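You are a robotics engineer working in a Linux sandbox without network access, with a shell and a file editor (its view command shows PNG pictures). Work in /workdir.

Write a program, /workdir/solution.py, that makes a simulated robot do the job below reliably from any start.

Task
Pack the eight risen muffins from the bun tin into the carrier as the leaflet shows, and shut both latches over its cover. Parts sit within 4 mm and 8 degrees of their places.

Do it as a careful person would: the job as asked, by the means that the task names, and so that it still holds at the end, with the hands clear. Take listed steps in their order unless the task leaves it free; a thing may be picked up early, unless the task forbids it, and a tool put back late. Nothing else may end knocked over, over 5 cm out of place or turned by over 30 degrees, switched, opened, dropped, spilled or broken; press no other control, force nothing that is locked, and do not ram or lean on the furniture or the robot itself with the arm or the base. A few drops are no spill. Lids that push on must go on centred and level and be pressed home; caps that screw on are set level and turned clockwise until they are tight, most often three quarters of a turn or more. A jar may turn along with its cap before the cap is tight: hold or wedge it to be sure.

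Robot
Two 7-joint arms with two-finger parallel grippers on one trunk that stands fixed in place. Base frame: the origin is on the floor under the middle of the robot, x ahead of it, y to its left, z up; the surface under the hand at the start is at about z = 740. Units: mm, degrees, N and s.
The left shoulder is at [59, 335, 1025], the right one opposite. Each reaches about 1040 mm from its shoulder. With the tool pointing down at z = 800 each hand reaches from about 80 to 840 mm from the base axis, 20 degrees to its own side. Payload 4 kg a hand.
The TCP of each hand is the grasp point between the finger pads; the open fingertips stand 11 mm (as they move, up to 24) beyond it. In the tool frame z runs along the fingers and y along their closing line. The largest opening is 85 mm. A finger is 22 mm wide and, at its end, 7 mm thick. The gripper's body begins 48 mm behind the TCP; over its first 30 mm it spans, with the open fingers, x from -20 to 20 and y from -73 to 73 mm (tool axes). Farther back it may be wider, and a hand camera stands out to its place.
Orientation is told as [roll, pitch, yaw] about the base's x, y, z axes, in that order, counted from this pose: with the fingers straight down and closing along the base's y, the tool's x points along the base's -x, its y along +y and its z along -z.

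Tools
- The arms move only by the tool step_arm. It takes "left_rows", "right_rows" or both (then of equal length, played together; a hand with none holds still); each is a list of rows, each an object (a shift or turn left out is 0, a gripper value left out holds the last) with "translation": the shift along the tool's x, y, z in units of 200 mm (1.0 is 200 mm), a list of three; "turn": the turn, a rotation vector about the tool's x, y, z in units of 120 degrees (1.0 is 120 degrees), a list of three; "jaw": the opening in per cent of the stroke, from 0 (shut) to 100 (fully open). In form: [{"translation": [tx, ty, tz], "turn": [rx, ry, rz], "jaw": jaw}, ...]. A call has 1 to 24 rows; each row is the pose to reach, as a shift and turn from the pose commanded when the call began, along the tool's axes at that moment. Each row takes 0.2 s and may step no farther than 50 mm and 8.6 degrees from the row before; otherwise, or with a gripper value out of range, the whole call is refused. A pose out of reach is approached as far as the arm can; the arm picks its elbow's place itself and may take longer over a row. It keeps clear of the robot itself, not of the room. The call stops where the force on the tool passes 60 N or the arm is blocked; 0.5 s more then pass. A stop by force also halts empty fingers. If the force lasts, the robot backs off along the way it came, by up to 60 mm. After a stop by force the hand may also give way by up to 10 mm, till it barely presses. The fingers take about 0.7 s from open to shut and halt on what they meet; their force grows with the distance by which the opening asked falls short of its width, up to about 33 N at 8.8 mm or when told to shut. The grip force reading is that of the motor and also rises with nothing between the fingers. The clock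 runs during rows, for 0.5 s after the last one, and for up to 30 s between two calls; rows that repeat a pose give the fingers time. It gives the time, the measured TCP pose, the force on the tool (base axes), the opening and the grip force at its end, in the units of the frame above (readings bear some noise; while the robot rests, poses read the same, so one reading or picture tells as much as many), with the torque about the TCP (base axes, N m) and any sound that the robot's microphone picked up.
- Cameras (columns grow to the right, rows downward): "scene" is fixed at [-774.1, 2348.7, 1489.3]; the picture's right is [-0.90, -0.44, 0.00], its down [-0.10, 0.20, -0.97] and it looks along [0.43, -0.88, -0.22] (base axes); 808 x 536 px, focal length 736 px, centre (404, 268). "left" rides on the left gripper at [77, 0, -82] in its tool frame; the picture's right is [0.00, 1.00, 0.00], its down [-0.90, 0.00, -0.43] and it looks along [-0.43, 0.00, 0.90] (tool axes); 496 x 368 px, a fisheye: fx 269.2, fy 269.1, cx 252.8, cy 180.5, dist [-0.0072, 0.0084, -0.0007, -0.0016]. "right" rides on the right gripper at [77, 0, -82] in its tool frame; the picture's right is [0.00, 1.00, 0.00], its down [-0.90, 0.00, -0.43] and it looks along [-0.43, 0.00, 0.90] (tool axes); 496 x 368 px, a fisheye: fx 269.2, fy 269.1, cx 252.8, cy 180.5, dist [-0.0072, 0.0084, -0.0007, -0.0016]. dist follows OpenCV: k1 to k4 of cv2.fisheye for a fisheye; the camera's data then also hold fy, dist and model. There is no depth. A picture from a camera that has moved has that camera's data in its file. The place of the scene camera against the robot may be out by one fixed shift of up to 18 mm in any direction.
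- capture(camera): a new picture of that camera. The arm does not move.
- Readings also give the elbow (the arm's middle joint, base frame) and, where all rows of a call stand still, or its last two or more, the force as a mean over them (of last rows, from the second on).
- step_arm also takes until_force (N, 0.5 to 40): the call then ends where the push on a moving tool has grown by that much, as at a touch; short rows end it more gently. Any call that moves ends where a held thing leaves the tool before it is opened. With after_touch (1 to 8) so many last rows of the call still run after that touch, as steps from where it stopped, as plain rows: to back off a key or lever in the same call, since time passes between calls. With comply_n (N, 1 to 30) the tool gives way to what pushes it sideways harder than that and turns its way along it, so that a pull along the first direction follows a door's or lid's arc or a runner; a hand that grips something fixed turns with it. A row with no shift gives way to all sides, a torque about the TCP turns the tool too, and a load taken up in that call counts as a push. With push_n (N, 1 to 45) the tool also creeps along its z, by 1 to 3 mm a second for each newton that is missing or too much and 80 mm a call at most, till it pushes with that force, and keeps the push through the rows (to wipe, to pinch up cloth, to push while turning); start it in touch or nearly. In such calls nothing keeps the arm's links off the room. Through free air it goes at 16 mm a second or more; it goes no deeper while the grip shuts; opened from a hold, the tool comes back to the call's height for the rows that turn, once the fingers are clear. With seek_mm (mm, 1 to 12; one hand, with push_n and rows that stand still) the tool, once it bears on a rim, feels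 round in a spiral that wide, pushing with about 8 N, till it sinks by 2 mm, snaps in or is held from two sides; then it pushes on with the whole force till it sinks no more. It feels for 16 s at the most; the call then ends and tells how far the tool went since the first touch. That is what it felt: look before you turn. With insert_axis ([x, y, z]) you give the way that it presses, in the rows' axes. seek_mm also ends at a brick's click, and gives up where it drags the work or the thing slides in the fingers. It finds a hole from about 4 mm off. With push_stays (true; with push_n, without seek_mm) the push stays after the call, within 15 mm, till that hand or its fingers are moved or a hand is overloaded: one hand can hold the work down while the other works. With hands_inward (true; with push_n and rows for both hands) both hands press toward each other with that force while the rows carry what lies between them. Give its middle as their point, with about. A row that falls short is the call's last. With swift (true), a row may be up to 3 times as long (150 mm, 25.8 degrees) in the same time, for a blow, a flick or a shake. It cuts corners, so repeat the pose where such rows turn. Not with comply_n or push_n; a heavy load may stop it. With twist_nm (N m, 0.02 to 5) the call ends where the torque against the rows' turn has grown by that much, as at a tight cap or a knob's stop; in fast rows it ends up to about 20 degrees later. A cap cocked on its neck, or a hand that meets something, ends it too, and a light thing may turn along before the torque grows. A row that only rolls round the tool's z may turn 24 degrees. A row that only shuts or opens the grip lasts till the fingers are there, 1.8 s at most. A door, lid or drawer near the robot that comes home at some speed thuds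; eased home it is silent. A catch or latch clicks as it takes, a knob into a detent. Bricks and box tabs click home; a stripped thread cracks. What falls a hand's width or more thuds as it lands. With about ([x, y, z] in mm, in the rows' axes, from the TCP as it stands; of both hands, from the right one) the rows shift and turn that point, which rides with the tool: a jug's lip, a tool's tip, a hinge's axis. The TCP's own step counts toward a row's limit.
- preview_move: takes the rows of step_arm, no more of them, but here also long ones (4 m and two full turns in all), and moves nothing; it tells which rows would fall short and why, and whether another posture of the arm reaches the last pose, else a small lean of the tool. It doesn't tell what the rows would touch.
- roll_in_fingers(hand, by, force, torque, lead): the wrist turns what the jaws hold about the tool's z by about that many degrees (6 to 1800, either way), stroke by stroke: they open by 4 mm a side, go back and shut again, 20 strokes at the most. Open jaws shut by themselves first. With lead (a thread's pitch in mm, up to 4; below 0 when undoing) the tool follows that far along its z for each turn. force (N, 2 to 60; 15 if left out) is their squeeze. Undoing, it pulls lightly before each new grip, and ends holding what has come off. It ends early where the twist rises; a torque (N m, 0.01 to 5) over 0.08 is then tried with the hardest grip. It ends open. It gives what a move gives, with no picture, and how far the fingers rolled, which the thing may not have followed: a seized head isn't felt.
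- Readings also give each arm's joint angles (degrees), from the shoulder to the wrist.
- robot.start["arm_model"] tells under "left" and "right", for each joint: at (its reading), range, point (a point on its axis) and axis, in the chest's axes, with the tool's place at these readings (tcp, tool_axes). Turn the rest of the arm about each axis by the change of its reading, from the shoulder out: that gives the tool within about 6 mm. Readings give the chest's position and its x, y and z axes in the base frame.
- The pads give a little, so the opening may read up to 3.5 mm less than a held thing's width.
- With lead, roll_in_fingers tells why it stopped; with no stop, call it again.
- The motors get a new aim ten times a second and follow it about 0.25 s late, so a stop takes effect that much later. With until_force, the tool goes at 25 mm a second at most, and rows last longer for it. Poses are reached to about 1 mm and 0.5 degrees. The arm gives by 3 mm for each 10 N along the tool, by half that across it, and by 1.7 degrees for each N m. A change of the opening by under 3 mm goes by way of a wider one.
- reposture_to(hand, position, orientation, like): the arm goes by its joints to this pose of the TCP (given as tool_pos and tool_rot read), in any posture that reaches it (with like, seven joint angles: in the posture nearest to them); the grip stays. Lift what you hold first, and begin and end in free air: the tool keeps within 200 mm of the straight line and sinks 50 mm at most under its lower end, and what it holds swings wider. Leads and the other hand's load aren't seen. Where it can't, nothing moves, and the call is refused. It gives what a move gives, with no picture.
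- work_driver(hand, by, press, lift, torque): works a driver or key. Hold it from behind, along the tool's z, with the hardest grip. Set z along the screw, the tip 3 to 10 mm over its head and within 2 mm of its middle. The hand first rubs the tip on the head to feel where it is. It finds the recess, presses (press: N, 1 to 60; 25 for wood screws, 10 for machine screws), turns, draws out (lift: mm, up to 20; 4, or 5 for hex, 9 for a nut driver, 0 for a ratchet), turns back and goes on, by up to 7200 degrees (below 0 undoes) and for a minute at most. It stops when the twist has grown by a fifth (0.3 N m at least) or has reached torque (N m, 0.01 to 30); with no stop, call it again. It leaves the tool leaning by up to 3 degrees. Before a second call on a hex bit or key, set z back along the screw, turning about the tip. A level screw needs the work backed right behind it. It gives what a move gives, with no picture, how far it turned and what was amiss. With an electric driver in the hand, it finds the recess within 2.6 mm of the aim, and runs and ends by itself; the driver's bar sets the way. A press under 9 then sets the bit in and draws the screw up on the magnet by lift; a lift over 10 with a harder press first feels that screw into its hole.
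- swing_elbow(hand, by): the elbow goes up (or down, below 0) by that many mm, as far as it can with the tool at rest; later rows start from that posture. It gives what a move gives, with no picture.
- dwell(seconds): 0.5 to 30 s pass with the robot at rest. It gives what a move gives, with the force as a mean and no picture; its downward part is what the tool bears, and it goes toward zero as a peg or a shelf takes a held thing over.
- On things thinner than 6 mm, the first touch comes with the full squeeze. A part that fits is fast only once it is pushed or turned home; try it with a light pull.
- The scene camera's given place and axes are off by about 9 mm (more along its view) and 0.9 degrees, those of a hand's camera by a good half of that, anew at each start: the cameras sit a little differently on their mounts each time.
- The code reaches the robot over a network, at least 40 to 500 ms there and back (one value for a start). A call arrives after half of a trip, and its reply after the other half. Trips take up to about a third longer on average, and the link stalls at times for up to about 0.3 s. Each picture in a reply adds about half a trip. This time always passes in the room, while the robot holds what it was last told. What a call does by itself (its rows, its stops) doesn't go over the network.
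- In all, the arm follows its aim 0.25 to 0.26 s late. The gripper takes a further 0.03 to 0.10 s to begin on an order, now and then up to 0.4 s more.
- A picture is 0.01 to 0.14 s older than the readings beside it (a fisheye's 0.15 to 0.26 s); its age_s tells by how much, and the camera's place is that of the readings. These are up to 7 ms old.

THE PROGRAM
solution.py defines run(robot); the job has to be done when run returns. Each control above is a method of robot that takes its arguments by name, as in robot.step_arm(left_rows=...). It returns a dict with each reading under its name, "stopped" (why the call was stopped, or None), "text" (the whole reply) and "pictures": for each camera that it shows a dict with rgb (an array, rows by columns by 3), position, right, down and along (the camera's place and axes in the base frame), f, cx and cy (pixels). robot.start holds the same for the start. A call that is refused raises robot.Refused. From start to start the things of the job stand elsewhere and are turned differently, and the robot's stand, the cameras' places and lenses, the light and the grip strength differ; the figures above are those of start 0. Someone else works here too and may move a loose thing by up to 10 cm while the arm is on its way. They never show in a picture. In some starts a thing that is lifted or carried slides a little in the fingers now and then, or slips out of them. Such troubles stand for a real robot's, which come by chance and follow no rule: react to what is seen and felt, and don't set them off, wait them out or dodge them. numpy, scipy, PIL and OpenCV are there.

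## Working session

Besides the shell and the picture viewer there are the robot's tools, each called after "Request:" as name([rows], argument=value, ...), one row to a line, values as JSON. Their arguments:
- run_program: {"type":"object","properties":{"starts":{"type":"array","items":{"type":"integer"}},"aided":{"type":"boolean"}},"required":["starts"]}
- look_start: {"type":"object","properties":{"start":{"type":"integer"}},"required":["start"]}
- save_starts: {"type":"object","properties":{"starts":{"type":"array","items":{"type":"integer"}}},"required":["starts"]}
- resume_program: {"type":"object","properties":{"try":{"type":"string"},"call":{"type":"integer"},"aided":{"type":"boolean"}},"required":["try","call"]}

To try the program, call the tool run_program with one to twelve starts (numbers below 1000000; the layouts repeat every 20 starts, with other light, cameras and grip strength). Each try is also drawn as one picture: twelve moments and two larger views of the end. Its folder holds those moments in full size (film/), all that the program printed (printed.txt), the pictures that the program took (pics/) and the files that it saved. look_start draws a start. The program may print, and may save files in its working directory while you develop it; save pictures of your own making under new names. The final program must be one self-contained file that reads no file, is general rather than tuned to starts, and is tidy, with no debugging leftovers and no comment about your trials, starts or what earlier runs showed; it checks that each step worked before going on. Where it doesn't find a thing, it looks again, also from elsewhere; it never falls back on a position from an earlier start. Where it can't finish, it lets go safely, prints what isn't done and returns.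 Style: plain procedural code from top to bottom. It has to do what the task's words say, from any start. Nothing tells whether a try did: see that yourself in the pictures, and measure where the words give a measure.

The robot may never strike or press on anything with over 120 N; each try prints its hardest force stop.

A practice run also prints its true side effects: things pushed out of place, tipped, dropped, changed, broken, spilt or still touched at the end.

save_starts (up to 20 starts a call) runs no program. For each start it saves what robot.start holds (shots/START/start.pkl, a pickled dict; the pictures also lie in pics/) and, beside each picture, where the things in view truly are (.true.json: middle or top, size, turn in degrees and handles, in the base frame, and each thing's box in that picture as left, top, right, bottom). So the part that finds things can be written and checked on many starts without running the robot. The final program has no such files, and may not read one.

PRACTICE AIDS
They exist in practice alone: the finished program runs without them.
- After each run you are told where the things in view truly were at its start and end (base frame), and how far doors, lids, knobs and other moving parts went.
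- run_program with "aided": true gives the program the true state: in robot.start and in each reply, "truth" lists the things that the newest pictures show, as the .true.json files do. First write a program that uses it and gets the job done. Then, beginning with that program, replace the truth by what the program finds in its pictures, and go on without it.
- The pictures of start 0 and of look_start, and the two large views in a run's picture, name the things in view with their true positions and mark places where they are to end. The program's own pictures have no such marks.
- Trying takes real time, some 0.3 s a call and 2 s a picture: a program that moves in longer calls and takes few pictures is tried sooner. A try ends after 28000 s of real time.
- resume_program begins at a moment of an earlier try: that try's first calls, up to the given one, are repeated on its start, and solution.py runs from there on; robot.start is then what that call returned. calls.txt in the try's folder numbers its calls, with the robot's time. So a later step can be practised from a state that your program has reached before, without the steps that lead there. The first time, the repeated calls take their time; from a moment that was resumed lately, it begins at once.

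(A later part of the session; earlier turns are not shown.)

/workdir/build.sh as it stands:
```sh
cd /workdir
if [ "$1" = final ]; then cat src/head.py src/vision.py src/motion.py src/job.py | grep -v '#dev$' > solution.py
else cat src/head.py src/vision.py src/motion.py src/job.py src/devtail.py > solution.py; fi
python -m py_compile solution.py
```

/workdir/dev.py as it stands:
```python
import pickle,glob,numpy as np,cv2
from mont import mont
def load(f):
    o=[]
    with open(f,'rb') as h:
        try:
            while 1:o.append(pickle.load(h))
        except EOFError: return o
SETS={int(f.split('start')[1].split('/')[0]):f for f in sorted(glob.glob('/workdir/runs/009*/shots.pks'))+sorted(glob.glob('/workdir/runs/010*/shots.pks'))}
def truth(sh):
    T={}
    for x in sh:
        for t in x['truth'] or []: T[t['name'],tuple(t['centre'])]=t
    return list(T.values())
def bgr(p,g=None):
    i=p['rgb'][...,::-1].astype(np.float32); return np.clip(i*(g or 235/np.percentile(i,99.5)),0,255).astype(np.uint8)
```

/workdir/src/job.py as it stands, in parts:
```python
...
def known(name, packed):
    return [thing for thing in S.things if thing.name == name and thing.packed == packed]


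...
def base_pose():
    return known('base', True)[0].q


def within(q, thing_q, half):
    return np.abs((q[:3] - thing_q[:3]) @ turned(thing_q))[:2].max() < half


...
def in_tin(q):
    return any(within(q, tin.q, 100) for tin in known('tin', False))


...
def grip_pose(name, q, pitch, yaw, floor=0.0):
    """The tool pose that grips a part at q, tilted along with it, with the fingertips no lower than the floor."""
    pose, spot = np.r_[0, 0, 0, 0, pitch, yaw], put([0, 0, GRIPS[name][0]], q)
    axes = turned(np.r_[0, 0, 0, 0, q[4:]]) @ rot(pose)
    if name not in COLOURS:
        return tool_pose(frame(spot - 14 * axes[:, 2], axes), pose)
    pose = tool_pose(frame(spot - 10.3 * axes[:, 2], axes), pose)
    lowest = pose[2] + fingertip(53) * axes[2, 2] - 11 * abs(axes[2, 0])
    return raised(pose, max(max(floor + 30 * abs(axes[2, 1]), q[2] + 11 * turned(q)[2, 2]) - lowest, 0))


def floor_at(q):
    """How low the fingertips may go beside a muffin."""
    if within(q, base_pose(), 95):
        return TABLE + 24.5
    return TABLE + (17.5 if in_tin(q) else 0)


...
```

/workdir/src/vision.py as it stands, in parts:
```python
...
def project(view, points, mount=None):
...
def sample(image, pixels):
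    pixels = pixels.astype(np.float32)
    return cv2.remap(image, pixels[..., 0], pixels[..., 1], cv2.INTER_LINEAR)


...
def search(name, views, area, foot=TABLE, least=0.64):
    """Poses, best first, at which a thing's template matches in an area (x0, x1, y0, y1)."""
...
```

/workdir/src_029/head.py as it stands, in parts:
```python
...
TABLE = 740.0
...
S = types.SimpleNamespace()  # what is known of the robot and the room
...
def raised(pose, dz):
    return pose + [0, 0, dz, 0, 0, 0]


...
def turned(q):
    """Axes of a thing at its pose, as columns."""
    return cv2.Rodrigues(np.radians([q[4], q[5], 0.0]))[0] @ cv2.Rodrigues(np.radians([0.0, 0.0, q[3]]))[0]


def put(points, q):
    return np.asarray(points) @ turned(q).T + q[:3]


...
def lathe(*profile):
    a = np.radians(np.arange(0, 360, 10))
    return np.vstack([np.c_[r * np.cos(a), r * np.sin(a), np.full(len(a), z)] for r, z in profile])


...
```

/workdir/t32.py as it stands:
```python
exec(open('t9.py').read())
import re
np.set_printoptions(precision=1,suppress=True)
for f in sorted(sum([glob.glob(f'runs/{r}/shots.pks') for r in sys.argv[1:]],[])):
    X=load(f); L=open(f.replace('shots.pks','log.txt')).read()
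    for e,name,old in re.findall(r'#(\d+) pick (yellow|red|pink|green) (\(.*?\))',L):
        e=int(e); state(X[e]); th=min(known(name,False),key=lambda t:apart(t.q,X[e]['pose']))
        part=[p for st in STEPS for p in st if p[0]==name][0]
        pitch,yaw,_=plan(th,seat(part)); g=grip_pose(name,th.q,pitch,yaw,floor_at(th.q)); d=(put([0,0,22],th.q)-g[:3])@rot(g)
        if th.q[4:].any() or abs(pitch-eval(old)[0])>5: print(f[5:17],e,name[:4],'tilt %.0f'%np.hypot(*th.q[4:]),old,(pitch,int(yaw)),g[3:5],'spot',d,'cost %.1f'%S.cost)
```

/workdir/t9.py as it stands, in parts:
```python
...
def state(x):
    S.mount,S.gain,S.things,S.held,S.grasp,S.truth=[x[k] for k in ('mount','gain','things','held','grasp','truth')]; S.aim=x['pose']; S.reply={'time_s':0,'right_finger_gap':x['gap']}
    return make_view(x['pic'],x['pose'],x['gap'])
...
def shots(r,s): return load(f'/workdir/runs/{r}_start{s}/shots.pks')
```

```bash
cd /workdir && python - <<'EOF'
p='src/job.py'; s=open(p).read()
def rep(a,b):
    global s
    assert s.count(a)==1,a
    s=s.replace(a,b)
rep('''    return raised(pose, max(max(floor + 30 * abs(axes[2, 1]), q[2] + 11 * turned(q)[2, 2]) - lowest, 0))
''','''    bottom = put(lathe((19.5, 0)), q)[:, 2].min()
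    return raised(pose, max(max(floor + 30 * abs(axes[2, 1]), bottom + 11) - lowest, 0))
''')
open(p,'w').write(s)
EOF
sh build.sh; python t32.py '030*' '026*'
```

```text
030_start206 46 red tilt 56 (-25, -75) (40, -255) [-12.1 -14.8] spot [ 1.1  0.9 14.5] cost 5.7
030_start206 57 red tilt 52 (-15, -75) (50, -255) [-9.5 -1.5] spot [ 0.  -0.  10.3] cost 5.6
030_start206 68 red tilt 55 (-25, -75) (-15, -75) [16.1 37.7] spot [-4.2 -1.5 15.5] cost 5.6
030_start206 97 red tilt 54 (-20, -75) (-15, -75) [13.8 37.1] spot [-3.3 -1.  14.5] cost 5.6
030_start210 46 red tilt 32 (15, -165) (30, -165) [-3.7 -2.3] spot [ 0.   0.  10.3] cost 2.0
030_start211 28 yell tilt 0 (0, -180) (0, -180) [-0.1  0.5] spot [ 0.   0.  10.3] cost 0.9
030_start211 73 pink tilt 74 (60, -90) (60, -90) [ -5.2 -14.3] spot [ 2.9  1.  21.5] cost 9.0
030_start214 28 yell tilt 2 (0, -105) (0, -105) [ 0.2 -2.2] spot [-0.  -0.  10.3] cost 0.7
030_start220 28 yell tilt 20 (0, -60) (-10, -60) [10.9  6.4] spot [-0.6 -1.1 15.8] cost 3.5
030_start220 39 yell tilt 24 (0, -75) (0, -75) [ 6.7 23.3] spot [-2.5 -0.7 16. ] cost 3.3
030_start221 40 yell tilt 73 (-20, -75) (60, -270) [ 18.9 -11.9] spot [-0.  -0.  10.3] cost 5.7
030_start221 51 yell tilt 28 (0, -90) (0, -90) [-0.  27.8] spot [-0.  -0.  10.3] cost 1.3
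030_start222 28 yell tilt 1 (0, -90) (0, -90) [-0.7 -0.5] spot [ 0.  -0.  10.3] cost 0.9
030_start222 47 red tilt 41 (40, -45) (35, -60) [23.8  0.5] spot [-0.   0.  10.3] cost 3.6
```

```bash
cd /workdir && python - <<'EOF'
p='src/job.py'; s=open(p).read()
def rep(a,b):
    global s
    assert s.count(a)==1,a
    s=s.replace(a,b)
rep('''    if within(q, base_pose(), 95):
        return TABLE + 24.5
    return TABLE + (17.5 if in_tin(q) else 0)
''','''    middle = put([0, 0, 22], q)
    return TABLE + (24.5 if within(middle, base_pose(), 95) else 17.5 if in_tin(middle) else 0)
''')
open(p,'w').write(s)
EOF
sh build.sh; cat ev.py
```

```text
import sys,glob,re
for f in sorted(glob.glob(f'/workdir/runs/{sys.argv[1]}_start*/log.txt'),key=lambda f:int(re.search(r'start(\d+)',f)[1])):
    L=open(f).read().splitlines(); print('==',f.split('/')[-2],L[-1][:12]); seen=set()
    for l in L:
        l=re.sub(r' +',' ',l); show=bool(re.search(r'stop|not there|refind|error|False|inject|Trace',l))
        m=re.search(r'grasp \[(.*?)\] \[(.*)\] (\S+)$',l)
        if m: show=max(abs(float(x)) for x in m[1].split())>2.3 or float(m[3])<0.45
        m=re.search(r'(track|\d base) .*\[(.*?)\] (\S+)$',l)
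        if m: show=max(abs(float(x)) for x in m[2].split())>3.5 or float(m[3])<0.5 and m[1]=='track'
        m=re.search(r'touch .*? \[(.*?)\]',l)
        if m: d=[float(x) for x in m[1].split()]; show=abs(d[2])>2.2
        m=re.search(r'latch start \[(.*?)\]',l)
        if m: show=float(m[1].split()[2])>1.5
        m=re.search(r'latch white \S+ (\S+)',l)
        if m: show=m[1]=='None' or 0.3<float(m[1])<0.8
        if ' things ' in l: n=l.split()[1]; show=n not in('#5','#9'); l=l[:20]
        if show: print('  ',l[:150])
```

Request:
run_program(starts=[223,224,225,226,227,228,229,230,231,232,233,234])

```text
start 223: the program ran to its end; ended at 500 s after 300 calls; force stops 0; side effects: none; picture: runs/031_start223/film.png
truly, at the start (base frame, mm): carrier base middle [461.0, -198.0, 751.0], turned -94.0 degrees; flat deck middle [298.0, -408.0, 756.0], turned -89.0 degrees; legged deck middle [488.0, -405.0, 779.0], turned -91.0 degrees; small red muffin middle [281.0, -125.0, 756.0], turned 15.0 degrees; small yellow muffin middle [370.0, 188.0, 759.0], turned 40.0 degrees; small red muffin middle [537.0, -17.0, 756.0], turned -114.0 degrees; small yellow muffin middle [565.0, 201.0, 756.0], turned -86.0 degrees; small green muffin middle [498.0, 293.0, 756.0], turned 155.0 degrees; small pink muffin middle [297.0, 42.0, 759.0], turned 78.0 degrees; small green muffin middle [388.0, -35.0, 756.0], turned -98.0 degrees; small pink muffin middle [325.0, 306.0, 756.0], turned -111.0 degrees; carrier cover middle [447.0, -621.0, 801.0], turned -162.0 degrees; sunken muffin middle [370.0, 115.0, 755.0], turned 12.0 degrees; bun tin middle [370.0, 115.0, 748.0], turned -90.0 degrees; carrier left latch middle [470.0, -84.0, 755.0],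 turned to 65.0 degrees (shut 0.0, open 65.0); carrier right latch middle [452.0, -312.0, 755.0], turned to 65.0 degrees (shut 0.0, open 65.0)
truly, at the end (base frame, mm): carrier base middle [461.0, -199.0, 751.0], turned -94.0 degrees; flat deck middle [461.0, -200.0, 760.0], turned -4.0 degrees; legged deck middle [462.0, -200.0, 786.0], turned -94.0 degrees; small red muffin middle [424.0, -157.0, 763.0], turned -5.0 degrees; small yellow muffin middle [419.0, -237.0, 763.0], turned -9.0 degrees; small red muffin middle [498.0, -242.0, 763.0], turned -132.0 degrees; small yellow muffin middle [504.0, -163.0, 763.0], turned -90.0 degrees; small green muffin middle [498.0, -243.0, 812.0], turned 106.0 degrees; small pink muffin middle [419.0, -236.0, 812.0], turned 29.0 degrees; small green muffin middle [426.0, -157.0, 812.0], turned -132.0 degrees; small pink muffin middle [505.0, -164.0, 812.0], turned -160.0 degrees; carrier cover middle [462.0, -200.0, 817.0], turned -94.0 degrees; carrier right latch middle [453.0, -299.0, 763.0], turned to 0.1 degrees (shut 0.0, open 65.0); carrier left latch middle [468.0, -100.0, 763.0], turned to 0.0 degrees (shut 0.0, open 65.0); carrier leaflet middle [703.0, -122.0, 873.0], turned -93.0 degrees; folded blue t-shirt middle [542.0, 521.0, 771.0], turned -89.0 degrees
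truly, parts that move: carrier left latch turns from 0 (shut) to 65 (open) degrees: 65 at the start, 0 to 65 on the way, 0 at the end; carrier right latch turns from 0 (shut) to 65 (open) degrees: 65 at the start, 0.1 to 65 on the way, 0.1 at the end
Done: the muffins are packed and both latches are shut.

start 224: the program ran to its end; ended at 635 s after 301 calls; force stops 0; side effects: none; picture: runs/031_start224/film.png
truly, at the start (base frame, mm): carrier base middle [440.0, -133.0, 751.0], turned -97.0 degrees; flat deck middle [294.0, -423.0, 756.0], turned -82.0 degrees; legged deck middle [484.0, -374.0, 779.0], turned -86.0 degrees; small red muffin middle [297.0, 115.0, 759.0], turned -35.0 degrees; small yellow muffin middle [370.0, 188.0, 759.0], turned 40.0 degrees; small red muffin middle [527.0, 31.0, 756.0], turned 107.0 degrees; small yellow muffin middle [443.0, 115.0, 759.0], turned 106.0 degrees; small green muffin middle [387.0, 311.0, 756.0], turned 136.0 degrees; small pink muffin middle [276.0, 257.0, 756.0], turned -136.0 degrees; small green muffin middle [276.0, -240.0, 756.0], turned -166.0 degrees; small pink muffin middle [497.0, 251.0, 757.0], turned -133.0 degrees; carrier cover middle [354.0, -647.0, 801.0], turned 19.0 degrees; carrier right latch middle [426.0, -247.0, 755.0], turned to 65.0 degrees (shut 0.0, open 65.0); carrier leaflet middle [706.0, -164.0, 873.0], turned -88.0 degrees; sunken muffin middle [370.0, 115.0, 755.0], turned 12.0 degrees; bun tin middle [370.0, 115.0, 748.0], turned -90.0 degrees
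truly, at the end (base frame, mm): carrier base middle [440.0, -135.0, 751.0], turned -97.0 degrees; flat deck middle [440.0, -134.0, 760.0], turned -7.0 degrees; legged deck middle [440.0, -135.0, 786.0], turned -7.0 degrees; small red muffin middle [474.0, -179.0, 763.0], turned -42.0 degrees; small yellow muffin middle [484.0, -100.0, 763.0], turned 4.0 degrees; small red muffin middle [405.0, -91.0, 763.0], turned 115.0 degrees; small yellow muffin middle [395.0, -169.0, 763.0], turned 99.0 degrees; small green muffin middle [475.0, -178.0, 812.0], turned 98.0 degrees; small pink muffin middle [484.0, -100.0, 812.0], turned 172.0 degrees; small green muffin middle [407.0, -90.0, 812.0], turned 172.0 degrees; small pink muffin middle [396.0, -169.0, 812.0], turned -154.0 degrees; carrier cover middle [440.0, -135.0, 817.0], turned 83.0 degrees; carrier right latch middle [427.0, -233.0, 763.0], turned to 0.1 degrees (shut 0.0, open 65.0); carrier left latch middle [452.0, -36.0, 763.0], turned to 0.0 degrees (shut 0.0, open 65.0); carrier leaflet middle [706.0, -164.0, 873.0], turned -88.0 degrees; folded blue t-shirt middle [542.0, 521.0, 771.0], turned -89.0 degrees
truly, parts that move: carrier right latch turns from 0 (shut) to 65 (open) degrees: 65 at the start, 0.1 to 65 on the way, 0.1 at the end; carrier left latch turns from 0 (shut) to 65 (open) degrees: 65 at the start, 0 to 65 on the way, 0 at the end
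Done: the muffins are packed and both latches are shut.

start 225: the program ran to its end; ended at 517 s after 298 calls; force stops 0; side effects: none; picture: runs/031_start225/film.png
truly, at the start (base frame, mm): carrier base middle [507.0, -204.0, 751.0], turned -59.0 degrees; flat deck middle [389.0, -518.0, 756.0], turned -102.0 degrees; legged deck middle [600.0, -525.0, 779.0], turned -99.0 degrees; small red muffin middle [443.0, 233.0, 756.0], turned -156.0 degrees; small yellow muffin middle [331.0, 251.0, 756.0], turned -123.0 degrees; small red muffin middle [493.0, -8.0, 759.0], turned 31.0 degrees; small yellow muffin middle [493.0, 65.0, 759.0], turned 106.0 degrees; small green muffin middle [347.0, 138.0, 759.0], turned -7.0 degrees; small pink muffin middle [347.0, -8.0, 759.0], turned 78.0 degrees; small green muffin middle [581.0, 74.0, 756.0], turned 49.0 degrees; small pink muffin middle [671.0, 201.0, 756.0], turned -77.0 degrees; carrier cover middle [383.0, -743.0, 801.0], turned 88.0 degrees; sunken muffin middle [420.0, 65.0, 755.0], turned 12.0 degrees; bun tin middle [420.0, 65.0, 748.0], turned -90.0 degrees; carrier right latch middle [566.0, -302.0, 755.0], turned to 65.0 degrees (shut 0.0, open 65.0); carrier left latch middle [449.0, -105.0, 755.0], turned to 65.0 degrees (shut 0.0, open 65.0)
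truly, at the end (base frame, mm): carrier base middle [507.0, -204.0, 751.0], turned -59.0 degrees; flat deck middle [507.0, -204.0, 760.0], turned -59.0 degrees; legged deck middle [508.0, -204.0, 786.0], turned -59.0 degrees; small red muffin middle [562.0, -218.0, 763.0], turned 159.0 degrees; small yellow muffin middle [522.0, -149.0, 763.0], turned -167.0 degrees; small red muffin middle [452.0, -190.0, 763.0], turned 17.0 degrees; small yellow muffin middle [493.0, -259.0, 763.0], turned 46.0 degrees; small green muffin middle [563.0, -219.0, 812.0], turned -50.0 degrees; small pink muffin middle [494.0, -259.0, 812.0], turned 48.0 degrees; small green muffin middle [453.0, -190.0, 812.0], turned 81.0 degrees; small pink muffin middle [521.0, -150.0, 812.0], turned -62.0 degrees; carrier cover middle [507.0, -204.0, 817.0], turned 120.0 degrees; carrier right latch middle [558.0, -289.0, 763.0], turned to 0.1 degrees (shut 0.0, open 65.0); carrier leaflet middle [769.0, -172.0, 873.0], turned -89.0 degrees; carrier left latch middle [456.0, -118.0, 763.0], turned to 0.0 degrees (shut 0.0, open 65.0)
truly, parts that move: carrier right latch turns from 0 (shut) to 65 (open) degrees: 65 at the start, 0.1 to 65 on the way, 0.1 at the end; carrier left latch turns from 0 (shut) to 65 (open) degrees: 65 at the start, 0 to 65 on the way, 0 at the end
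Done: the muffins are packed and both latches are shut.

start 226: the program ran to its end; ended at 653 s after 331 calls; force stops 0; side effects: none; picture: runs/031_start226/film.png
truly, at the start (base frame, mm): carrier base middle [451.0, -197.0, 751.0], turned -2.0 degrees; flat deck middle [289.0, -470.0, 756.0], turned -101.0 degrees; legged deck middle [491.0, -443.0, 779.0], turned -90.0 degrees; small red muffin middle [540.0, 105.0, 756.0], turned 141.0 degrees; small yellow muffin middle [542.0, 9.0, 756.0], turned 159.0 degrees; small red muffin middle [443.0, -8.0, 759.0], turned 31.0 degrees; small yellow muffin middle [443.0, 65.0, 759.0], turned 106.0 degrees; small green muffin middle [358.0, 230.0, 756.0], turned -81.0 degrees; small pink muffin middle [297.0, -8.0, 759.0], turned 78.0 degrees; small green muffin middle [370.0, -8.0, 759.0], turned 125.0 degrees; small pink muffin middle [264.0, -99.0, 756.0], turned -127.0 degrees; carrier cover middle [365.0, -704.0, 801.0], turned -113.0 degrees; carrier right latch middle [566.0, -201.0, 755.0], turned to 65.0 degrees (shut 0.0, open 65.0); carrier leaflet middle [705.0, -154.0, 873.0], turned -91.0 degrees; carrier left latch middle [337.0, -193.0, 755.0], turned to 65.0 degrees (shut 0.0, open 65.0); sunken muffin middle [370.0, 65.0, 755.0], turned 12.0 degrees
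truly, at the end (base frame, mm): carrier base middle [454.0, -197.0, 751.0], turned -2.0 degrees; flat deck middle [453.0, -197.0, 760.0], turned -92.0 degrees; legged deck middle [453.0, -197.0, 786.0], turned -92.0 degrees; small red muffin middle [412.0, -236.0, 763.0], turned 108.0 degrees; small yellow muffin middle [416.0, -156.0, 763.0], turned 142.0 degrees; small red muffin middle [494.0, -159.0, 763.0], turned 29.0 degrees; small yellow muffin middle [492.0, -239.0, 763.0], turned 103.0 degrees; small green muffin middle [412.0, -235.0, 812.0], turned -127.0 degrees; small pink muffin middle [491.0, -238.0, 812.0], turned 76.0 degrees; small green muffin middle [495.0, -159.0, 812.0], turned 93.0 degrees; small pink muffin middle [415.0, -156.0, 812.0], turned -146.0 degrees; carrier cover middle [453.0, -197.0, 817.0], turned -2.0 degrees; carrier left latch middle [354.0, -193.0, 763.0], turned to 0.1 degrees (shut 0.0, open 65.0); carrier right latch middle [553.0, -201.0, 763.0], turned to 0.0 degrees (shut 0.0, open 65.0); carrier leaflet middle [705.0, -154.0, 873.0], turned -91.0 degrees; sunken muffin middle [370.0, 65.0, 755.0], turned 12.0 degrees
truly, parts that move: carrier right latch turns from 0 (shut) to 65 (open) degrees: 65 at the start, 0 to 65 on the way, 0 at the end; carrier left latch turns from 0 (shut) to 65 (open) degrees: 65 at the start, 0.1 to 65 on the way, 0.1 at the end
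Done: the muffins are packed and both latches are shut.

start 227: the program ran to its end; ended at 619 s after 326 calls; force stops 0; side effects: none; picture: runs/031_start227/film.png
truly, at the start (base frame, mm): carrier base middle [349.0, -271.0, 751.0], turned 18.0 degrees; flat deck middle [311.0, -511.0, 756.0], turned -92.0 degrees; legged deck middle [488.0, -504.0, 779.0], turned -93.0 degrees; small red muffin middle [483.0, 184.0, 756.0], turned -83.0 degrees; small yellow muffin middle [535.0, -46.0, 756.0], turned 79.0 degrees; small red muffin middle [443.0, -58.0, 759.0], turned 31.0 degrees; small yellow muffin middle [403.0, 208.0, 756.0], turned -176.0 degrees; small green muffin middle [311.0, 167.0, 756.0], turned 60.0 degrees; small pink muffin middle [297.0, -58.0, 759.0], turned 78.0 degrees; small green muffin middle [370.0, -58.0, 759.0], turned 125.0 degrees; small pink muffin middle [638.0, 17.0, 756.0], turned 7.0 degrees; carrier cover middle [417.0, -746.0, 801.0], turned 114.0 degrees; carrier right latch middle [458.0, -236.0, 755.0], turned to 65.0 degrees (shut 0.0, open 65.0); carrier leaflet middle [712.0, -377.0, 873.0], turned -89.0 degrees; sunken muffin middle [370.0, 15.0, 755.0], turned 12.0 degrees; bun tin middle [370.0, 15.0, 748.0], turned -90.0 degrees
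truly, at the end (base frame, mm): carrier base middle [347.0, -272.0, 751.0], turned 18.0 degrees; flat deck middle [346.0, -272.0, 760.0], turned -72.0 degrees; legged deck middle [346.0, -272.0, 786.0], turned -72.0 degrees; small red muffin middle [321.0, -323.0, 763.0], turned -139.0 degrees; small yellow muffin middle [296.0, -248.0, 763.0], turned 115.0 degrees; small red muffin middle [372.0, -221.0, 763.0], turned 51.0 degrees; small yellow muffin middle [396.0, -298.0, 763.0], turned 142.0 degrees; small green muffin middle [320.0, -322.0, 812.0], turned 12.0 degrees; small pink muffin middle [296.0, -246.0, 812.0], turned 97.0 degrees; small green muffin middle [372.0, -221.0, 812.0], turned 97.0 degrees; small pink muffin middle [396.0, -298.0, 812.0], turned -19.0 degrees; carrier cover middle [346.0, -272.0, 817.0], turned -162.0 degrees; carrier left latch middle [253.0, -303.0, 763.0], turned to 0.1 degrees (shut 0.0, open 65.0); carrier right latch middle [442.0, -241.0, 763.0], turned to 0.0 degrees (shut 0.0, open 65.0); folded blue t-shirt middle [542.0, 421.0, 771.0], turned -89.0 degrees
truly, parts that move: carrier right latch turns from 0 (shut) to 65 (open) degrees: 65 at the start, 0 to 65 on the way, 0 at the end; carrier left latch turns from 0 (shut) to 65 (open) degrees: 65 at the start, 0.1 to 65 on the way, 0.1 at the end
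Done: the muffins are packed and both latches are shut.

start 228: the program ran to its end; ended at 594 s after 328 calls; force stops 0; side effects: none; picture: runs/031_start228/film.png
truly, at the start (base frame, mm): carrier base middle [490.0, -117.0, 751.0], turned -96.0 degrees; flat deck middle [353.0, -359.0, 756.0], turned -9.0 degrees; legged deck middle [560.0, -353.0, 779.0], turned -102.0 degrees; small red muffin middle [347.0, 165.0, 759.0], turned -35.0 degrees; small yellow muffin middle [549.0, 329.0, 756.0], turned -145.0 degrees; small red muffin middle [316.0, -23.0, 756.0], turned -173.0 degrees; small yellow muffin middle [493.0, 165.0, 759.0], turned 106.0 degrees; small green muffin middle [347.0, 238.0, 759.0], turned -7.0 degrees; small pink muffin middle [327.0, 346.0, 756.0], turned 22.0 degrees; small green muffin middle [420.0, 92.0, 759.0], turned 125.0 degrees; small pink muffin middle [674.0, 183.0, 756.0], turned 159.0 degrees; carrier cover middle [503.0, -636.0, 801.0], turned -165.0 degrees; carrier right latch middle [479.0, -231.0, 755.0], turned to 65.0 degrees (shut 0.0, open 65.0); sunken muffin middle [420.0, 165.0, 755.0], turned 12.0 degrees; bun tin middle [420.0, 165.0, 748.0], turned -90.0 degrees; carrier left latch middle [501.0, -3.0, 755.0], turned to 65.0 degrees (shut 0.0, open 65.0)
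truly, at the end (base frame, mm): carrier base middle [490.0, -117.0, 751.0], turned -96.0 degrees; flat deck middle [490.0, -117.0, 760.0], turned -6.0 degrees; legged deck middle [490.0, -117.0, 786.0], turned -96.0 degrees; small red muffin middle [525.0, -161.0, 763.0], turned -40.0 degrees; small yellow muffin middle [534.0, -81.0, 763.0], turned 180.0 degrees; small red muffin middle [454.0, -73.0, 763.0], turned 165.0 degrees; small yellow muffin middle [446.0, -153.0, 763.0], turned 100.0 degrees; small green muffin middle [526.0, -161.0, 812.0], turned -58.0 degrees; small pink muffin middle [534.0, -81.0, 812.0], turned -15.0 degrees; small green muffin middle [454.0, -74.0, 812.0], turned 104.0 degrees; small pink muffin middle [446.0, -152.0, 812.0], turned 106.0 degrees; carrier cover middle [491.0, -117.0, 817.0], turned -95.0 degrees; carrier right latch middle [480.0, -215.0, 763.0], turned to 0.1 degrees (shut 0.0, open 65.0); carrier left latch middle [500.0, -18.0, 763.0], turned to 0.0 degrees (shut 0.0, open 65.0); carrier leaflet middle [765.0, -110.0, 873.0], turned -90.0 degrees; folded blue t-shirt middle [592.0, 571.0, 771.0], turned -89.0 degrees
truly, parts that move: carrier right latch turns from 0 (shut) to 65 (open) degrees: 65 at the start, 0.1 to 65 on the way, 0.1 at the end; carrier left latch turns from 0 (shut) to 65 (open) degrees: 65 at the start, 0 to 65 on the way, 0 at the end
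Done: the muffins are packed and both latches are shut.

start 229: the program ran to its end; ended at 494 s after 298 calls; force stops 0; side effects: none; picture: runs/031_start229/film.png
truly, at the start (base frame, mm): carrier base middle [462.0, -164.0, 751.0], turned -98.0 degrees; flat deck middle [290.0, -394.0, 756.0], turned -87.0 degrees; legged deck middle [503.0, -384.0, 779.0], turned -93.0 degrees; small red muffin middle [297.0, 115.0, 759.0], turned -35.0 degrees; small yellow muffin middle [354.0, 314.0, 756.0], turned -89.0 degrees; small red muffin middle [297.0, -83.0, 756.0], turned 73.0 degrees; small yellow muffin middle [530.0, 67.0, 756.0], turned 86.0 degrees; small green muffin middle [297.0, 188.0, 759.0], turned -7.0 degrees; small pink muffin middle [249.0, 283.0, 756.0], turned -23.0 degrees; small green muffin middle [370.0, 42.0, 759.0], turned 125.0 degrees; small pink muffin middle [543.0, 167.0, 756.0], turned -160.0 degrees; carrier cover middle [415.0, -593.0, 801.0], turned -177.0 degrees; carrier right latch middle [447.0, -278.0, 755.0], turned to 65.0 degrees (shut 0.0, open 65.0); sunken muffin middle [370.0, 115.0, 755.0], turned 12.0 degrees; bun tin middle [370.0, 115.0, 748.0], turned -90.0 degrees; carrier left latch middle [477.0, -51.0, 755.0], turned to 65.0 degrees (shut 0.0, open 65.0)
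truly, at the end (base frame, mm): carrier base middle [462.0, -163.0, 751.0], turned -98.0 degrees; flat deck middle [461.0, -164.0, 760.0], turned -7.0 degrees; legged deck middle [462.0, -164.0, 786.0], turned -97.0 degrees; small red muffin middle [496.0, -209.0, 763.0], turned -42.0 degrees; small yellow muffin middle [506.0, -129.0, 763.0], turned -129.0 degrees; small red muffin middle [427.0, -119.0, 763.0], turned 50.0 degrees; small yellow muffin middle [417.0, -198.0, 763.0], turned 94.0 degrees; small green muffin middle [496.0, -209.0, 812.0], turned -60.0 degrees; small pink muffin middle [507.0, -130.0, 812.0], turned -75.0 degrees; small green muffin middle [428.0, -119.0, 812.0], turned 102.0 degrees; small pink muffin middle [417.0, -198.0, 812.0], turned 179.0 degrees; carrier cover middle [462.0, -164.0, 817.0], turned -98.0 degrees; carrier right latch middle [449.0, -262.0, 763.0], turned to 0.1 degrees (shut 0.0, open 65.0); carrier left latch middle [475.0, -65.0, 763.0], turned to 0.0 degrees (shut 0.0, open 65.0); carrier leaflet middle [695.0, -63.0, 873.0], turned -89.0 degrees; folded blue t-shirt middle [542.0, 521.0, 771.0], turned -89.0 degrees
truly, parts that move: carrier right latch turns from 0 (shut) to 65 (open) degrees: 65 at the start, 0.1 to 65 on the way, 0.1 at the end; carrier left latch turns from 0 (shut) to 65 (open) degrees: 65 at the start, 0 to 65 on the way, 0 at the end
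Done: the muffins are packed and both latches are shut.

start 230: the program ran to its end; ended at 549 s after 298 calls; force stops 0; side effects: none; picture: runs/031_start230/film.png
truly, at the start (base frame, mm): carrier base middle [369.0, -121.0, 751.0], turned 93.0 degrees; flat deck middle [345.0, -379.0, 756.0], turned -87.0 degrees; legged deck middle [540.0, -382.0, 779.0], turned 95.0 degrees; small red muffin middle [312.0, 283.0, 756.0], turned 17.0 degrees; small yellow muffin middle [413.0, 283.0, 756.0], turned 122.0 degrees; small red muffin middle [635.0, 66.0, 756.0], turned -27.0 degrees; small yellow muffin middle [593.0, -94.0, 756.0], turned 8.0 degrees; small green muffin middle [587.0, 204.0, 756.0], turned -164.0 degrees; small pink muffin middle [347.0, 42.0, 759.0], turned 78.0 degrees; small green muffin middle [420.0, 42.0, 759.0], turned 125.0 degrees; small pink muffin middle [503.0, 298.0, 756.0], turned -69.0 degrees; carrier cover middle [492.0, -655.0, 801.0], turned 44.0 degrees; sunken muffin middle [420.0, 115.0, 755.0], turned 12.0 degrees; bun tin middle [420.0, 115.0, 748.0], turned -90.0 degrees; carrier right latch middle [364.0, -7.0, 756.0], turned to 59.6 degrees (shut 0.0, open 65.0); carrier left latch middle [374.0, -236.0, 755.0], turned to 65.0 degrees (shut 0.0, open 65.0)
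truly, at the end (base frame, mm): carrier base middle [369.0, -118.0, 751.0], turned 93.0 degrees; flat deck middle [368.0, -119.0, 760.0], turned 3.0 degrees; legged deck middle [368.0, -119.0, 786.0], turned -177.0 degrees; small red muffin middle [410.0, -157.0, 763.0], turned -26.0 degrees; small yellow muffin middle [405.0, -77.0, 763.0], turned 95.0 degrees; small red muffin middle [327.0, -81.0, 763.0], turned -25.0 degrees; small yellow muffin middle [330.0, -160.0, 763.0], turned 11.0 degrees; small green muffin middle [410.0, -156.0, 812.0], turned -176.0 degrees; small pink muffin middle [330.0, -160.0, 812.0], turned -9.0 degrees; small green muffin middle [327.0, -81.0, 812.0], turned 112.0 degrees; small pink muffin middle [406.0, -77.0, 812.0], turned -97.0 degrees; carrier cover middle [369.0, -119.0, 817.0], turned 92.0 degrees; carrier left latch middle [373.0, -218.0, 763.0], turned to 0.1 degrees (shut 0.0, open 65.0); carrier right latch middle [364.0, -19.0, 763.0], turned to 0.0 degrees (shut 0.0, open 65.0); sunken muffin middle [420.0, 115.0, 755.0], turned 12.0 degrees; bun tin middle [420.0, 115.0, 748.0], turned -90.0 degrees
truly, parts that move: carrier right latch turns from 0 (shut) to 65 (open) degrees: 59.6 at the start, 0 to 59.7 on the way, 0 at the end; carrier left latch turns from 0 (shut) to 65 (open) degrees: 65 at the start, 0.1 to 65 on the way, 0.1 at the end
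Done: the muffins are packed and both latches are shut.

start 231: the program ran to its end; ended at 577 s after 338 calls; force stops 0; side effects: none; picture: runs/031_start231/film.png
truly, at the start (base frame, mm): carrier base middle [432.0, -122.0, 751.0], turned 84.0 degrees; flat deck middle [335.0, -353.0, 756.0], turned -88.0 degrees; legged deck middle [536.0, -345.0, 779.0], turned -89.0 degrees; small red muffin middle [347.0, 165.0, 759.0], turned -35.0 degrees; small yellow muffin middle [464.0, 350.0, 756.0], turned 40.0 degrees; small red muffin middle [614.0, 141.0, 756.0], turned -11.0 degrees; small yellow muffin middle [493.0, 165.0, 759.0], turned 106.0 degrees; small green muffin middle [285.0, 346.0, 756.0], turned 153.0 degrees; small pink muffin middle [347.0, 92.0, 759.0], turned 78.0 degrees; small green muffin middle [575.0, 44.0, 756.0], turned 71.0 degrees; small pink muffin middle [591.0, 241.0, 756.0], turned 158.0 degrees; carrier cover middle [514.0, -593.0, 801.0], turned 123.0 degrees; carrier left latch middle [420.0, -236.0, 755.0], turned to 65.0 degrees (shut 0.0, open 65.0); carrier leaflet middle [770.0, -137.0, 873.0], turned -97.0 degrees; carrier right latch middle [444.0, -8.0, 755.0], turned to 65.0 degrees (shut 0.0, open 65.0); sunken muffin middle [420.0, 165.0, 755.0], turned 12.0 degrees
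truly, at the end (base frame, mm): carrier base middle [433.0, -119.0, 751.0], turned 84.0 degrees; flat deck middle [432.0, -119.0, 760.0], turned -6.0 degrees; legged deck middle [431.0, -118.0, 786.0], turned -6.0 degrees; small red muffin middle [396.0, -76.0, 763.0], turned -41.0 degrees; small yellow muffin middle [475.0, -83.0, 763.0], turned 19.0 degrees; small red muffin middle [467.0, -163.0, 763.0], turned -32.0 degrees; small yellow muffin middle [388.0, -155.0, 763.0], turned 99.0 degrees; small green muffin middle [467.0, -161.0, 812.0], turned 102.0 degrees; small pink muffin middle [387.0, -154.0, 812.0], turned 42.0 degrees; small green muffin middle [397.0, -74.0, 812.0], turned 79.0 degrees; small pink muffin middle [476.0, -84.0, 812.0], turned 138.0 degrees; carrier cover middle [432.0, -118.0, 817.0], turned -96.0 degrees; carrier left latch middle [422.0, -218.0, 763.0], turned to 0.1 degrees (shut 0.0, open 65.0); carrier right latch middle [443.0, -20.0, 763.0], turned to 0.0 degrees (shut 0.0, open 65.0); carrier leaflet middle [770.0, -137.0, 873.0], turned -97.0 degrees; folded blue t-shirt middle [592.0, 571.0, 771.0], turned -89.0 degrees
truly, parts that move: carrier left latch turns from 0 (shut) to 65 (open) degrees: 65 at the start, 0.1 to 65 on the way, 0.1 at the end; carrier right latch turns from 0 (shut) to 65 (open) degrees: 65 at the start, 0 to 65 on the way, 0 at the end
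Done: the muffins are packed and both latches are shut.

start 232: the program ran to its end; ended at 523 s after 297 calls; force stops 0; side effects: none; picture: runs/031_start232/film.png
truly, at the start (base frame, mm): carrier base middle [471.0, -267.0, 751.0], turned 28.0 degrees; flat deck middle [411.0, -506.0, 756.0], turned -93.0 degrees; legged deck middle [592.0, -503.0, 779.0], turned -90.0 degrees; small red muffin middle [448.0, 188.0, 756.0], turned -66.0 degrees; small yellow muffin middle [340.0, 211.0, 756.0], turned -125.0 degrees; small red muffin middle [682.0, 77.0, 756.0], turned 61.0 degrees; small yellow muffin middle [630.0, -36.0, 756.0], turned 20.0 degrees; small green muffin middle [397.0, 88.0, 759.0], turned -7.0 degrees; small pink muffin middle [397.0, -58.0, 759.0], turned 78.0 degrees; small green muffin middle [470.0, -58.0, 759.0], turned 125.0 degrees; small pink muffin middle [665.0, 169.0, 756.0], turned -53.0 degrees; carrier cover middle [458.0, -733.0, 801.0], turned 28.0 degrees; sunken muffin middle [470.0, 15.0, 755.0], turned 12.0 degrees; bun tin middle [470.0, 15.0, 748.0], turned -90.0 degrees; carrier left latch middle [370.0, -322.0, 755.0], turned to 65.0 degrees (shut 0.0, open 65.0); carrier right latch middle [572.0, -213.0, 755.0], turned to 65.0 degrees (shut 0.0, open 65.0)
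truly, at the end (base frame, mm): carrier base middle [471.0, -267.0, 751.0], turned 28.0 degrees; flat deck middle [472.0, -268.0, 760.0], turned -62.0 degrees; legged deck middle [471.0, -268.0, 786.0], turned -62.0 degrees; small red muffin middle [455.0, -322.0, 763.0], turned -114.0 degrees; small yellow muffin middle [525.0, -285.0, 763.0], turned -171.0 degrees; small red muffin middle [488.0, -214.0, 763.0], turned 74.0 degrees; small yellow muffin middle [417.0, -253.0, 763.0], turned 3.0 degrees; small green muffin middle [455.0, -322.0, 812.0], turned -52.0 degrees; small pink muffin middle [417.0, -252.0, 812.0], turned 45.0 degrees; small green muffin middle [487.0, -214.0, 812.0], turned 107.0 degrees; small pink muffin middle [523.0, -284.0, 812.0], turned -99.0 degrees; carrier cover middle [472.0, -267.0, 817.0], turned 28.0 degrees; carrier left latch middle [383.0, -314.0, 763.0], turned to 0.1 degrees (shut 0.0, open 65.0); carrier right latch middle [559.0, -220.0, 763.0], turned to 0.0 degrees (shut 0.0, open 65.0)
truly, parts that move: carrier left latch turns from 0 (shut) to 65 (open) degrees: 65 at the start, 0.1 to 65 on the way, 0.1 at the end; carrier right latch turns from 0 (shut) to 65 (open) degrees: 65 at the start, 0 to 65 on the way, 0 at the end
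Done: the muffins are packed and both latches are shut.

start 233: the program ran to its end; ended at 519 s after 298 calls; force stops 0; side effects: none; picture: runs/031_start233/film.png
truly, at the start (base frame, mm): carrier base middle [443.0, -123.0, 751.0], turned -103.0 degrees; flat deck middle [300.0, -363.0, 756.0], turned -89.0 degrees; legged deck middle [505.0, -403.0, 779.0], turned -10.0 degrees; small red muffin middle [297.0, 165.0, 759.0], turned -35.0 degrees; small yellow muffin middle [278.0, 20.0, 756.0], turned -89.0 degrees; small red muffin middle [577.0, 202.0, 756.0], turned 4.0 degrees; small yellow muffin middle [530.0, 58.0, 756.0], turned -55.0 degrees; small green muffin middle [352.0, 336.0, 756.0], turned 178.0 degrees; small pink muffin middle [271.0, -57.0, 756.0], turned 172.0 degrees; small green muffin middle [370.0, 92.0, 759.0], turned 125.0 degrees; small pink muffin middle [529.0, 325.0, 756.0], turned -152.0 degrees; carrier cover middle [375.0, -637.0, 801.0], turned -108.0 degrees; carrier right latch middle [418.0, -234.0, 755.0], turned to 65.0 degrees (shut 0.0, open 65.0); carrier leaflet middle [713.0, -194.0, 873.0], turned -89.0 degrees; sunken muffin middle [370.0, 165.0, 755.0], turned 12.0 degrees; bun tin middle [370.0, 165.0, 748.0], turned -90.0 degrees
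truly, at the end (base frame, mm): carrier base middle [444.0, -122.0, 751.0], turned -103.0 degrees; flat deck middle [443.0, -122.0, 760.0], turned -13.0 degrees; legged deck middle [444.0, -122.0, 786.0], turned 77.0 degrees; small red muffin middle [413.0, -75.0, 763.0], turned -47.0 degrees; small yellow muffin middle [490.0, -93.0, 763.0], turned -133.0 degrees; small red muffin middle [473.0, -170.0, 763.0], turned -24.0 degrees; small yellow muffin middle [395.0, -152.0, 763.0], turned -69.0 degrees; small green muffin middle [474.0, -170.0, 812.0], turned 135.0 degrees; small pink muffin middle [396.0, -152.0, 812.0], turned 143.0 degrees; small green muffin middle [414.0, -75.0, 812.0], turned 96.0 degrees; small pink muffin middle [492.0, -92.0, 812.0], turned 179.0 degrees; carrier cover middle [443.0, -122.0, 817.0], turned -103.0 degrees; carrier right latch middle [421.0, -219.0, 763.0], turned to 0.1 degrees (shut 0.0, open 65.0); carrier left latch middle [466.0, -25.0, 763.0], turned to 0.0 degrees (shut 0.0, open 65.0); carrier leaflet middle [713.0, -194.0, 873.0], turned -89.0 degrees; folded blue t-shirt middle [542.0, 571.0, 771.0], turned -89.0 degrees
truly, parts that move: carrier right latch turns from 0 (shut) to 65 (open) degrees: 65 at the start, 0.1 to 65 on the way, 0.1 at the end; carrier left latch turns from 0 (shut) to 65 (open) degrees: 65 at the start, 0 to 65 on the way, 0 at the end
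Done: the muffins are packed and both latches are shut.

start 234: the program ran to its end; ended at 554 s after 297 calls; force stops 0; side effects: none; picture: runs/031_start234/film.png
truly, at the start (base frame, mm): carrier base middle [408.0, -246.0, 751.0], turned -87.0 degrees; flat deck middle [341.0, -489.0, 756.0], turned -91.0 degrees; legged deck middle [533.0, -486.0, 779.0], turned -95.0 degrees; small red muffin middle [412.0, 207.0, 756.0], turned 104.0 degrees; small yellow muffin middle [420.0, 88.0, 759.0], turned 40.0 degrees; small red muffin middle [598.0, 38.0, 756.0], turned -59.0 degrees; small yellow muffin middle [493.0, 15.0, 759.0], turned 106.0 degrees; small green muffin middle [347.0, 88.0, 759.0], turned -7.0 degrees; small pink muffin middle [576.0, -91.0, 756.0], turned -103.0 degrees; small green muffin middle [420.0, -58.0, 759.0], turned 125.0 degrees; small pink muffin middle [582.0, 182.0, 756.0], turned 136.0 degrees; carrier cover middle [458.0, -732.0, 801.0], turned 58.0 degrees; sunken muffin middle [420.0, 15.0, 755.0], turned 12.0 degrees; bun tin middle [420.0, 15.0, 748.0], turned -90.0 degrees; carrier right latch middle [413.0, -361.0, 755.0], turned to 65.0 degrees (shut 0.0, open 65.0); carrier leaflet middle [750.0, -257.0, 873.0], turned -89.0 degrees
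truly, at the end (base frame, mm): carrier base middle [408.0, -245.0, 751.0], turned -87.0 degrees; flat deck middle [407.0, -246.0, 760.0], turned -87.0 degrees; legged deck middle [407.0, -246.0, 786.0], turned -87.0 degrees; small red muffin middle [450.0, -284.0, 763.0], turned 60.0 degrees; small yellow muffin middle [446.0, -205.0, 763.0], turned 43.0 degrees; small red muffin middle [367.0, -208.0, 763.0], turned -72.0 degrees; small yellow muffin middle [370.0, -287.0, 763.0], turned 108.0 degrees; small green muffin middle [450.0, -283.0, 812.0], turned -49.0 degrees; small pink muffin middle [369.0, -287.0, 812.0], turned -85.0 degrees; small green muffin middle [366.0, -208.0, 812.0], turned 112.0 degrees; small pink muffin middle [445.0, -204.0, 812.0], turned 125.0 degrees; carrier cover middle [408.0, -245.0, 817.0], turned 93.0 degrees; carrier right latch middle [413.0, -345.0, 763.0], turned to 0.1 degrees (shut 0.0, open 65.0); carrier left latch middle [403.0, -146.0, 763.0], turned to 0.0 degrees (shut 0.0, open 65.0); carrier leaflet middle [750.0, -257.0, 873.0], turned -89.0 degrees; sunken muffin middle [420.0, 15.0, 755.0], turned 12.0 degrees
truly, parts that move: carrier right latch turns from 0 (shut) to 65 (open) degrees: 65 at the start, 0.1 to 65 on the way, 0.1 at the end; carrier left latch turns from 0 (shut) to 65 (open) degrees: 65 at the start, 0 to 65 on the way, 0 at the end
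Done: the muffins are packed and both latches are shut.
```

```bash
cd /workdir && cp solution.py sol_031.py && python ev.py 031
```

```text
== 031_start223  498.3 #72 l
== 031_start224  631.9 #72 l
== 031_start225  514.6 #72 l
== 031_start226  650.2 #82 l
    89.3 #11 not there any more flat deck
    138.6 #19 things ba
    164.1 #22 grasp [1. 0.2 3.1] [ 0.4 -0.2 0.1] 0.85
    519.6 #71 grasp [1.7 0.2 3.5] [0. 0. 0.] 0.91
== 031_start227  616.6 #82 l
    125.3 #17 not there any more yellow
    171.7 #25 things ba
== 031_start228  591.5 #82 l
    278.8 #41 not there any more pink
    323.6 #49 things ba
== 031_start229  492.6 #72 l
== 031_start230  546.5 #72 l
    341.0 #47 touch pink [-0.4 -0.1 2.4 -0.1 0.2 0.2] False
    537.7 #71 latch white 1 0.45490056
== 031_start231  575.2 #83 l
    361.2 #54 grasp [-0.1 0.1 1.1] [0. 0. 0.] 0.44
    401.1 #60 stop stopped in row 10 (right hand): the held thing left the tool; the commanded pose is now the measured one [ 503.3 -524.5 980.9 0. 0.4 -
    447.7 #68 things ba
    518.0 #78 latch start [ 0.6 0.2 2.1 0.1 0. -0. ] [0.4, -1.0, 0.4]
== 031_start232  520.6 #72 l
== 031_start233  516.5 #72 l
    415.1 #61 grasp [0.5 0.7 5. ] [0. 0. 0.] 0.88
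== 031_start234  551.9 #72 l
```

```bash
cd /workdir && cat > t33.py <<'EOF'
exec(open('t9.py').read())
import re
best={}
for f in sorted(glob.glob('runs/0[23]*_start*/shots.pks')):
    best[int(re.search(r'start(\d+)',f)[1])%20]=f
ims=[]
for k in sorted(best):
    X=load(best[k]); state(X[10]); M,G=S.mount,S.gain; q=known('leaflet',False)[0].q
    s,v=np.meshgrid(np.arange(300,0,-1.2),np.arange(212,-212,-1.2),indexing='ij')
    pts=put(np.stack([s*0.447,v,s*0.894],-1).reshape(-1,3),q).reshape(*s.shape,3)
    tot=np.zeros((*s.shape,3),np.float32); W=np.zeros(s.shape,np.float32)
    for x in X[:60]:
        if x['held']: continue
        w=state(x); S.mount=M; at=project(w,pts); res=np.abs(np.cross(np.gradient(at,axis=0),np.gradient(at,axis=1))).astype(np.float32)*sample(w['seen'],at)
        b=res>W; tot[b]=sample(w['rgb'],at)[b]; W[b]=res[b]
    im=np.clip(tot*G*1.2,0,255)[60:,:,::-1].astype(np.uint8).copy(); cv2.putText(im,str(k),(5,20),0,0.7,(0,0,255),2); ims.append(im)
print(sorted(best))
while len(ims)%4: ims.append(ims[0]*0)
cv2.imwrite('v/a.png',np.vstack([np.hstack(ims[i:i+4]) for i in range(0,len(ims),4)]))
EOF
python t33.py 2>&1 | tail -3
```

```text
/workdir/t33.py:14: DeprecationWarning: Arrays of 2-dimensional vectors are deprecated. Use arrays of 3-dimensional vectors instead. (deprecated in NumPy 2.0)
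  w=state(x); S.mount=M; at=project(w,pts); res=np.abs(np.cross(np.gradient(at,axis=0),np.gradient(at,axis=1))).astype(np.float32)*sample(w['seen'],at)
[0, 1, 2, 3, 4, 5, 6, 7, 8, 9, 10, 11, 12, 13, 14, 15, 16, 17, 18, 19]
```

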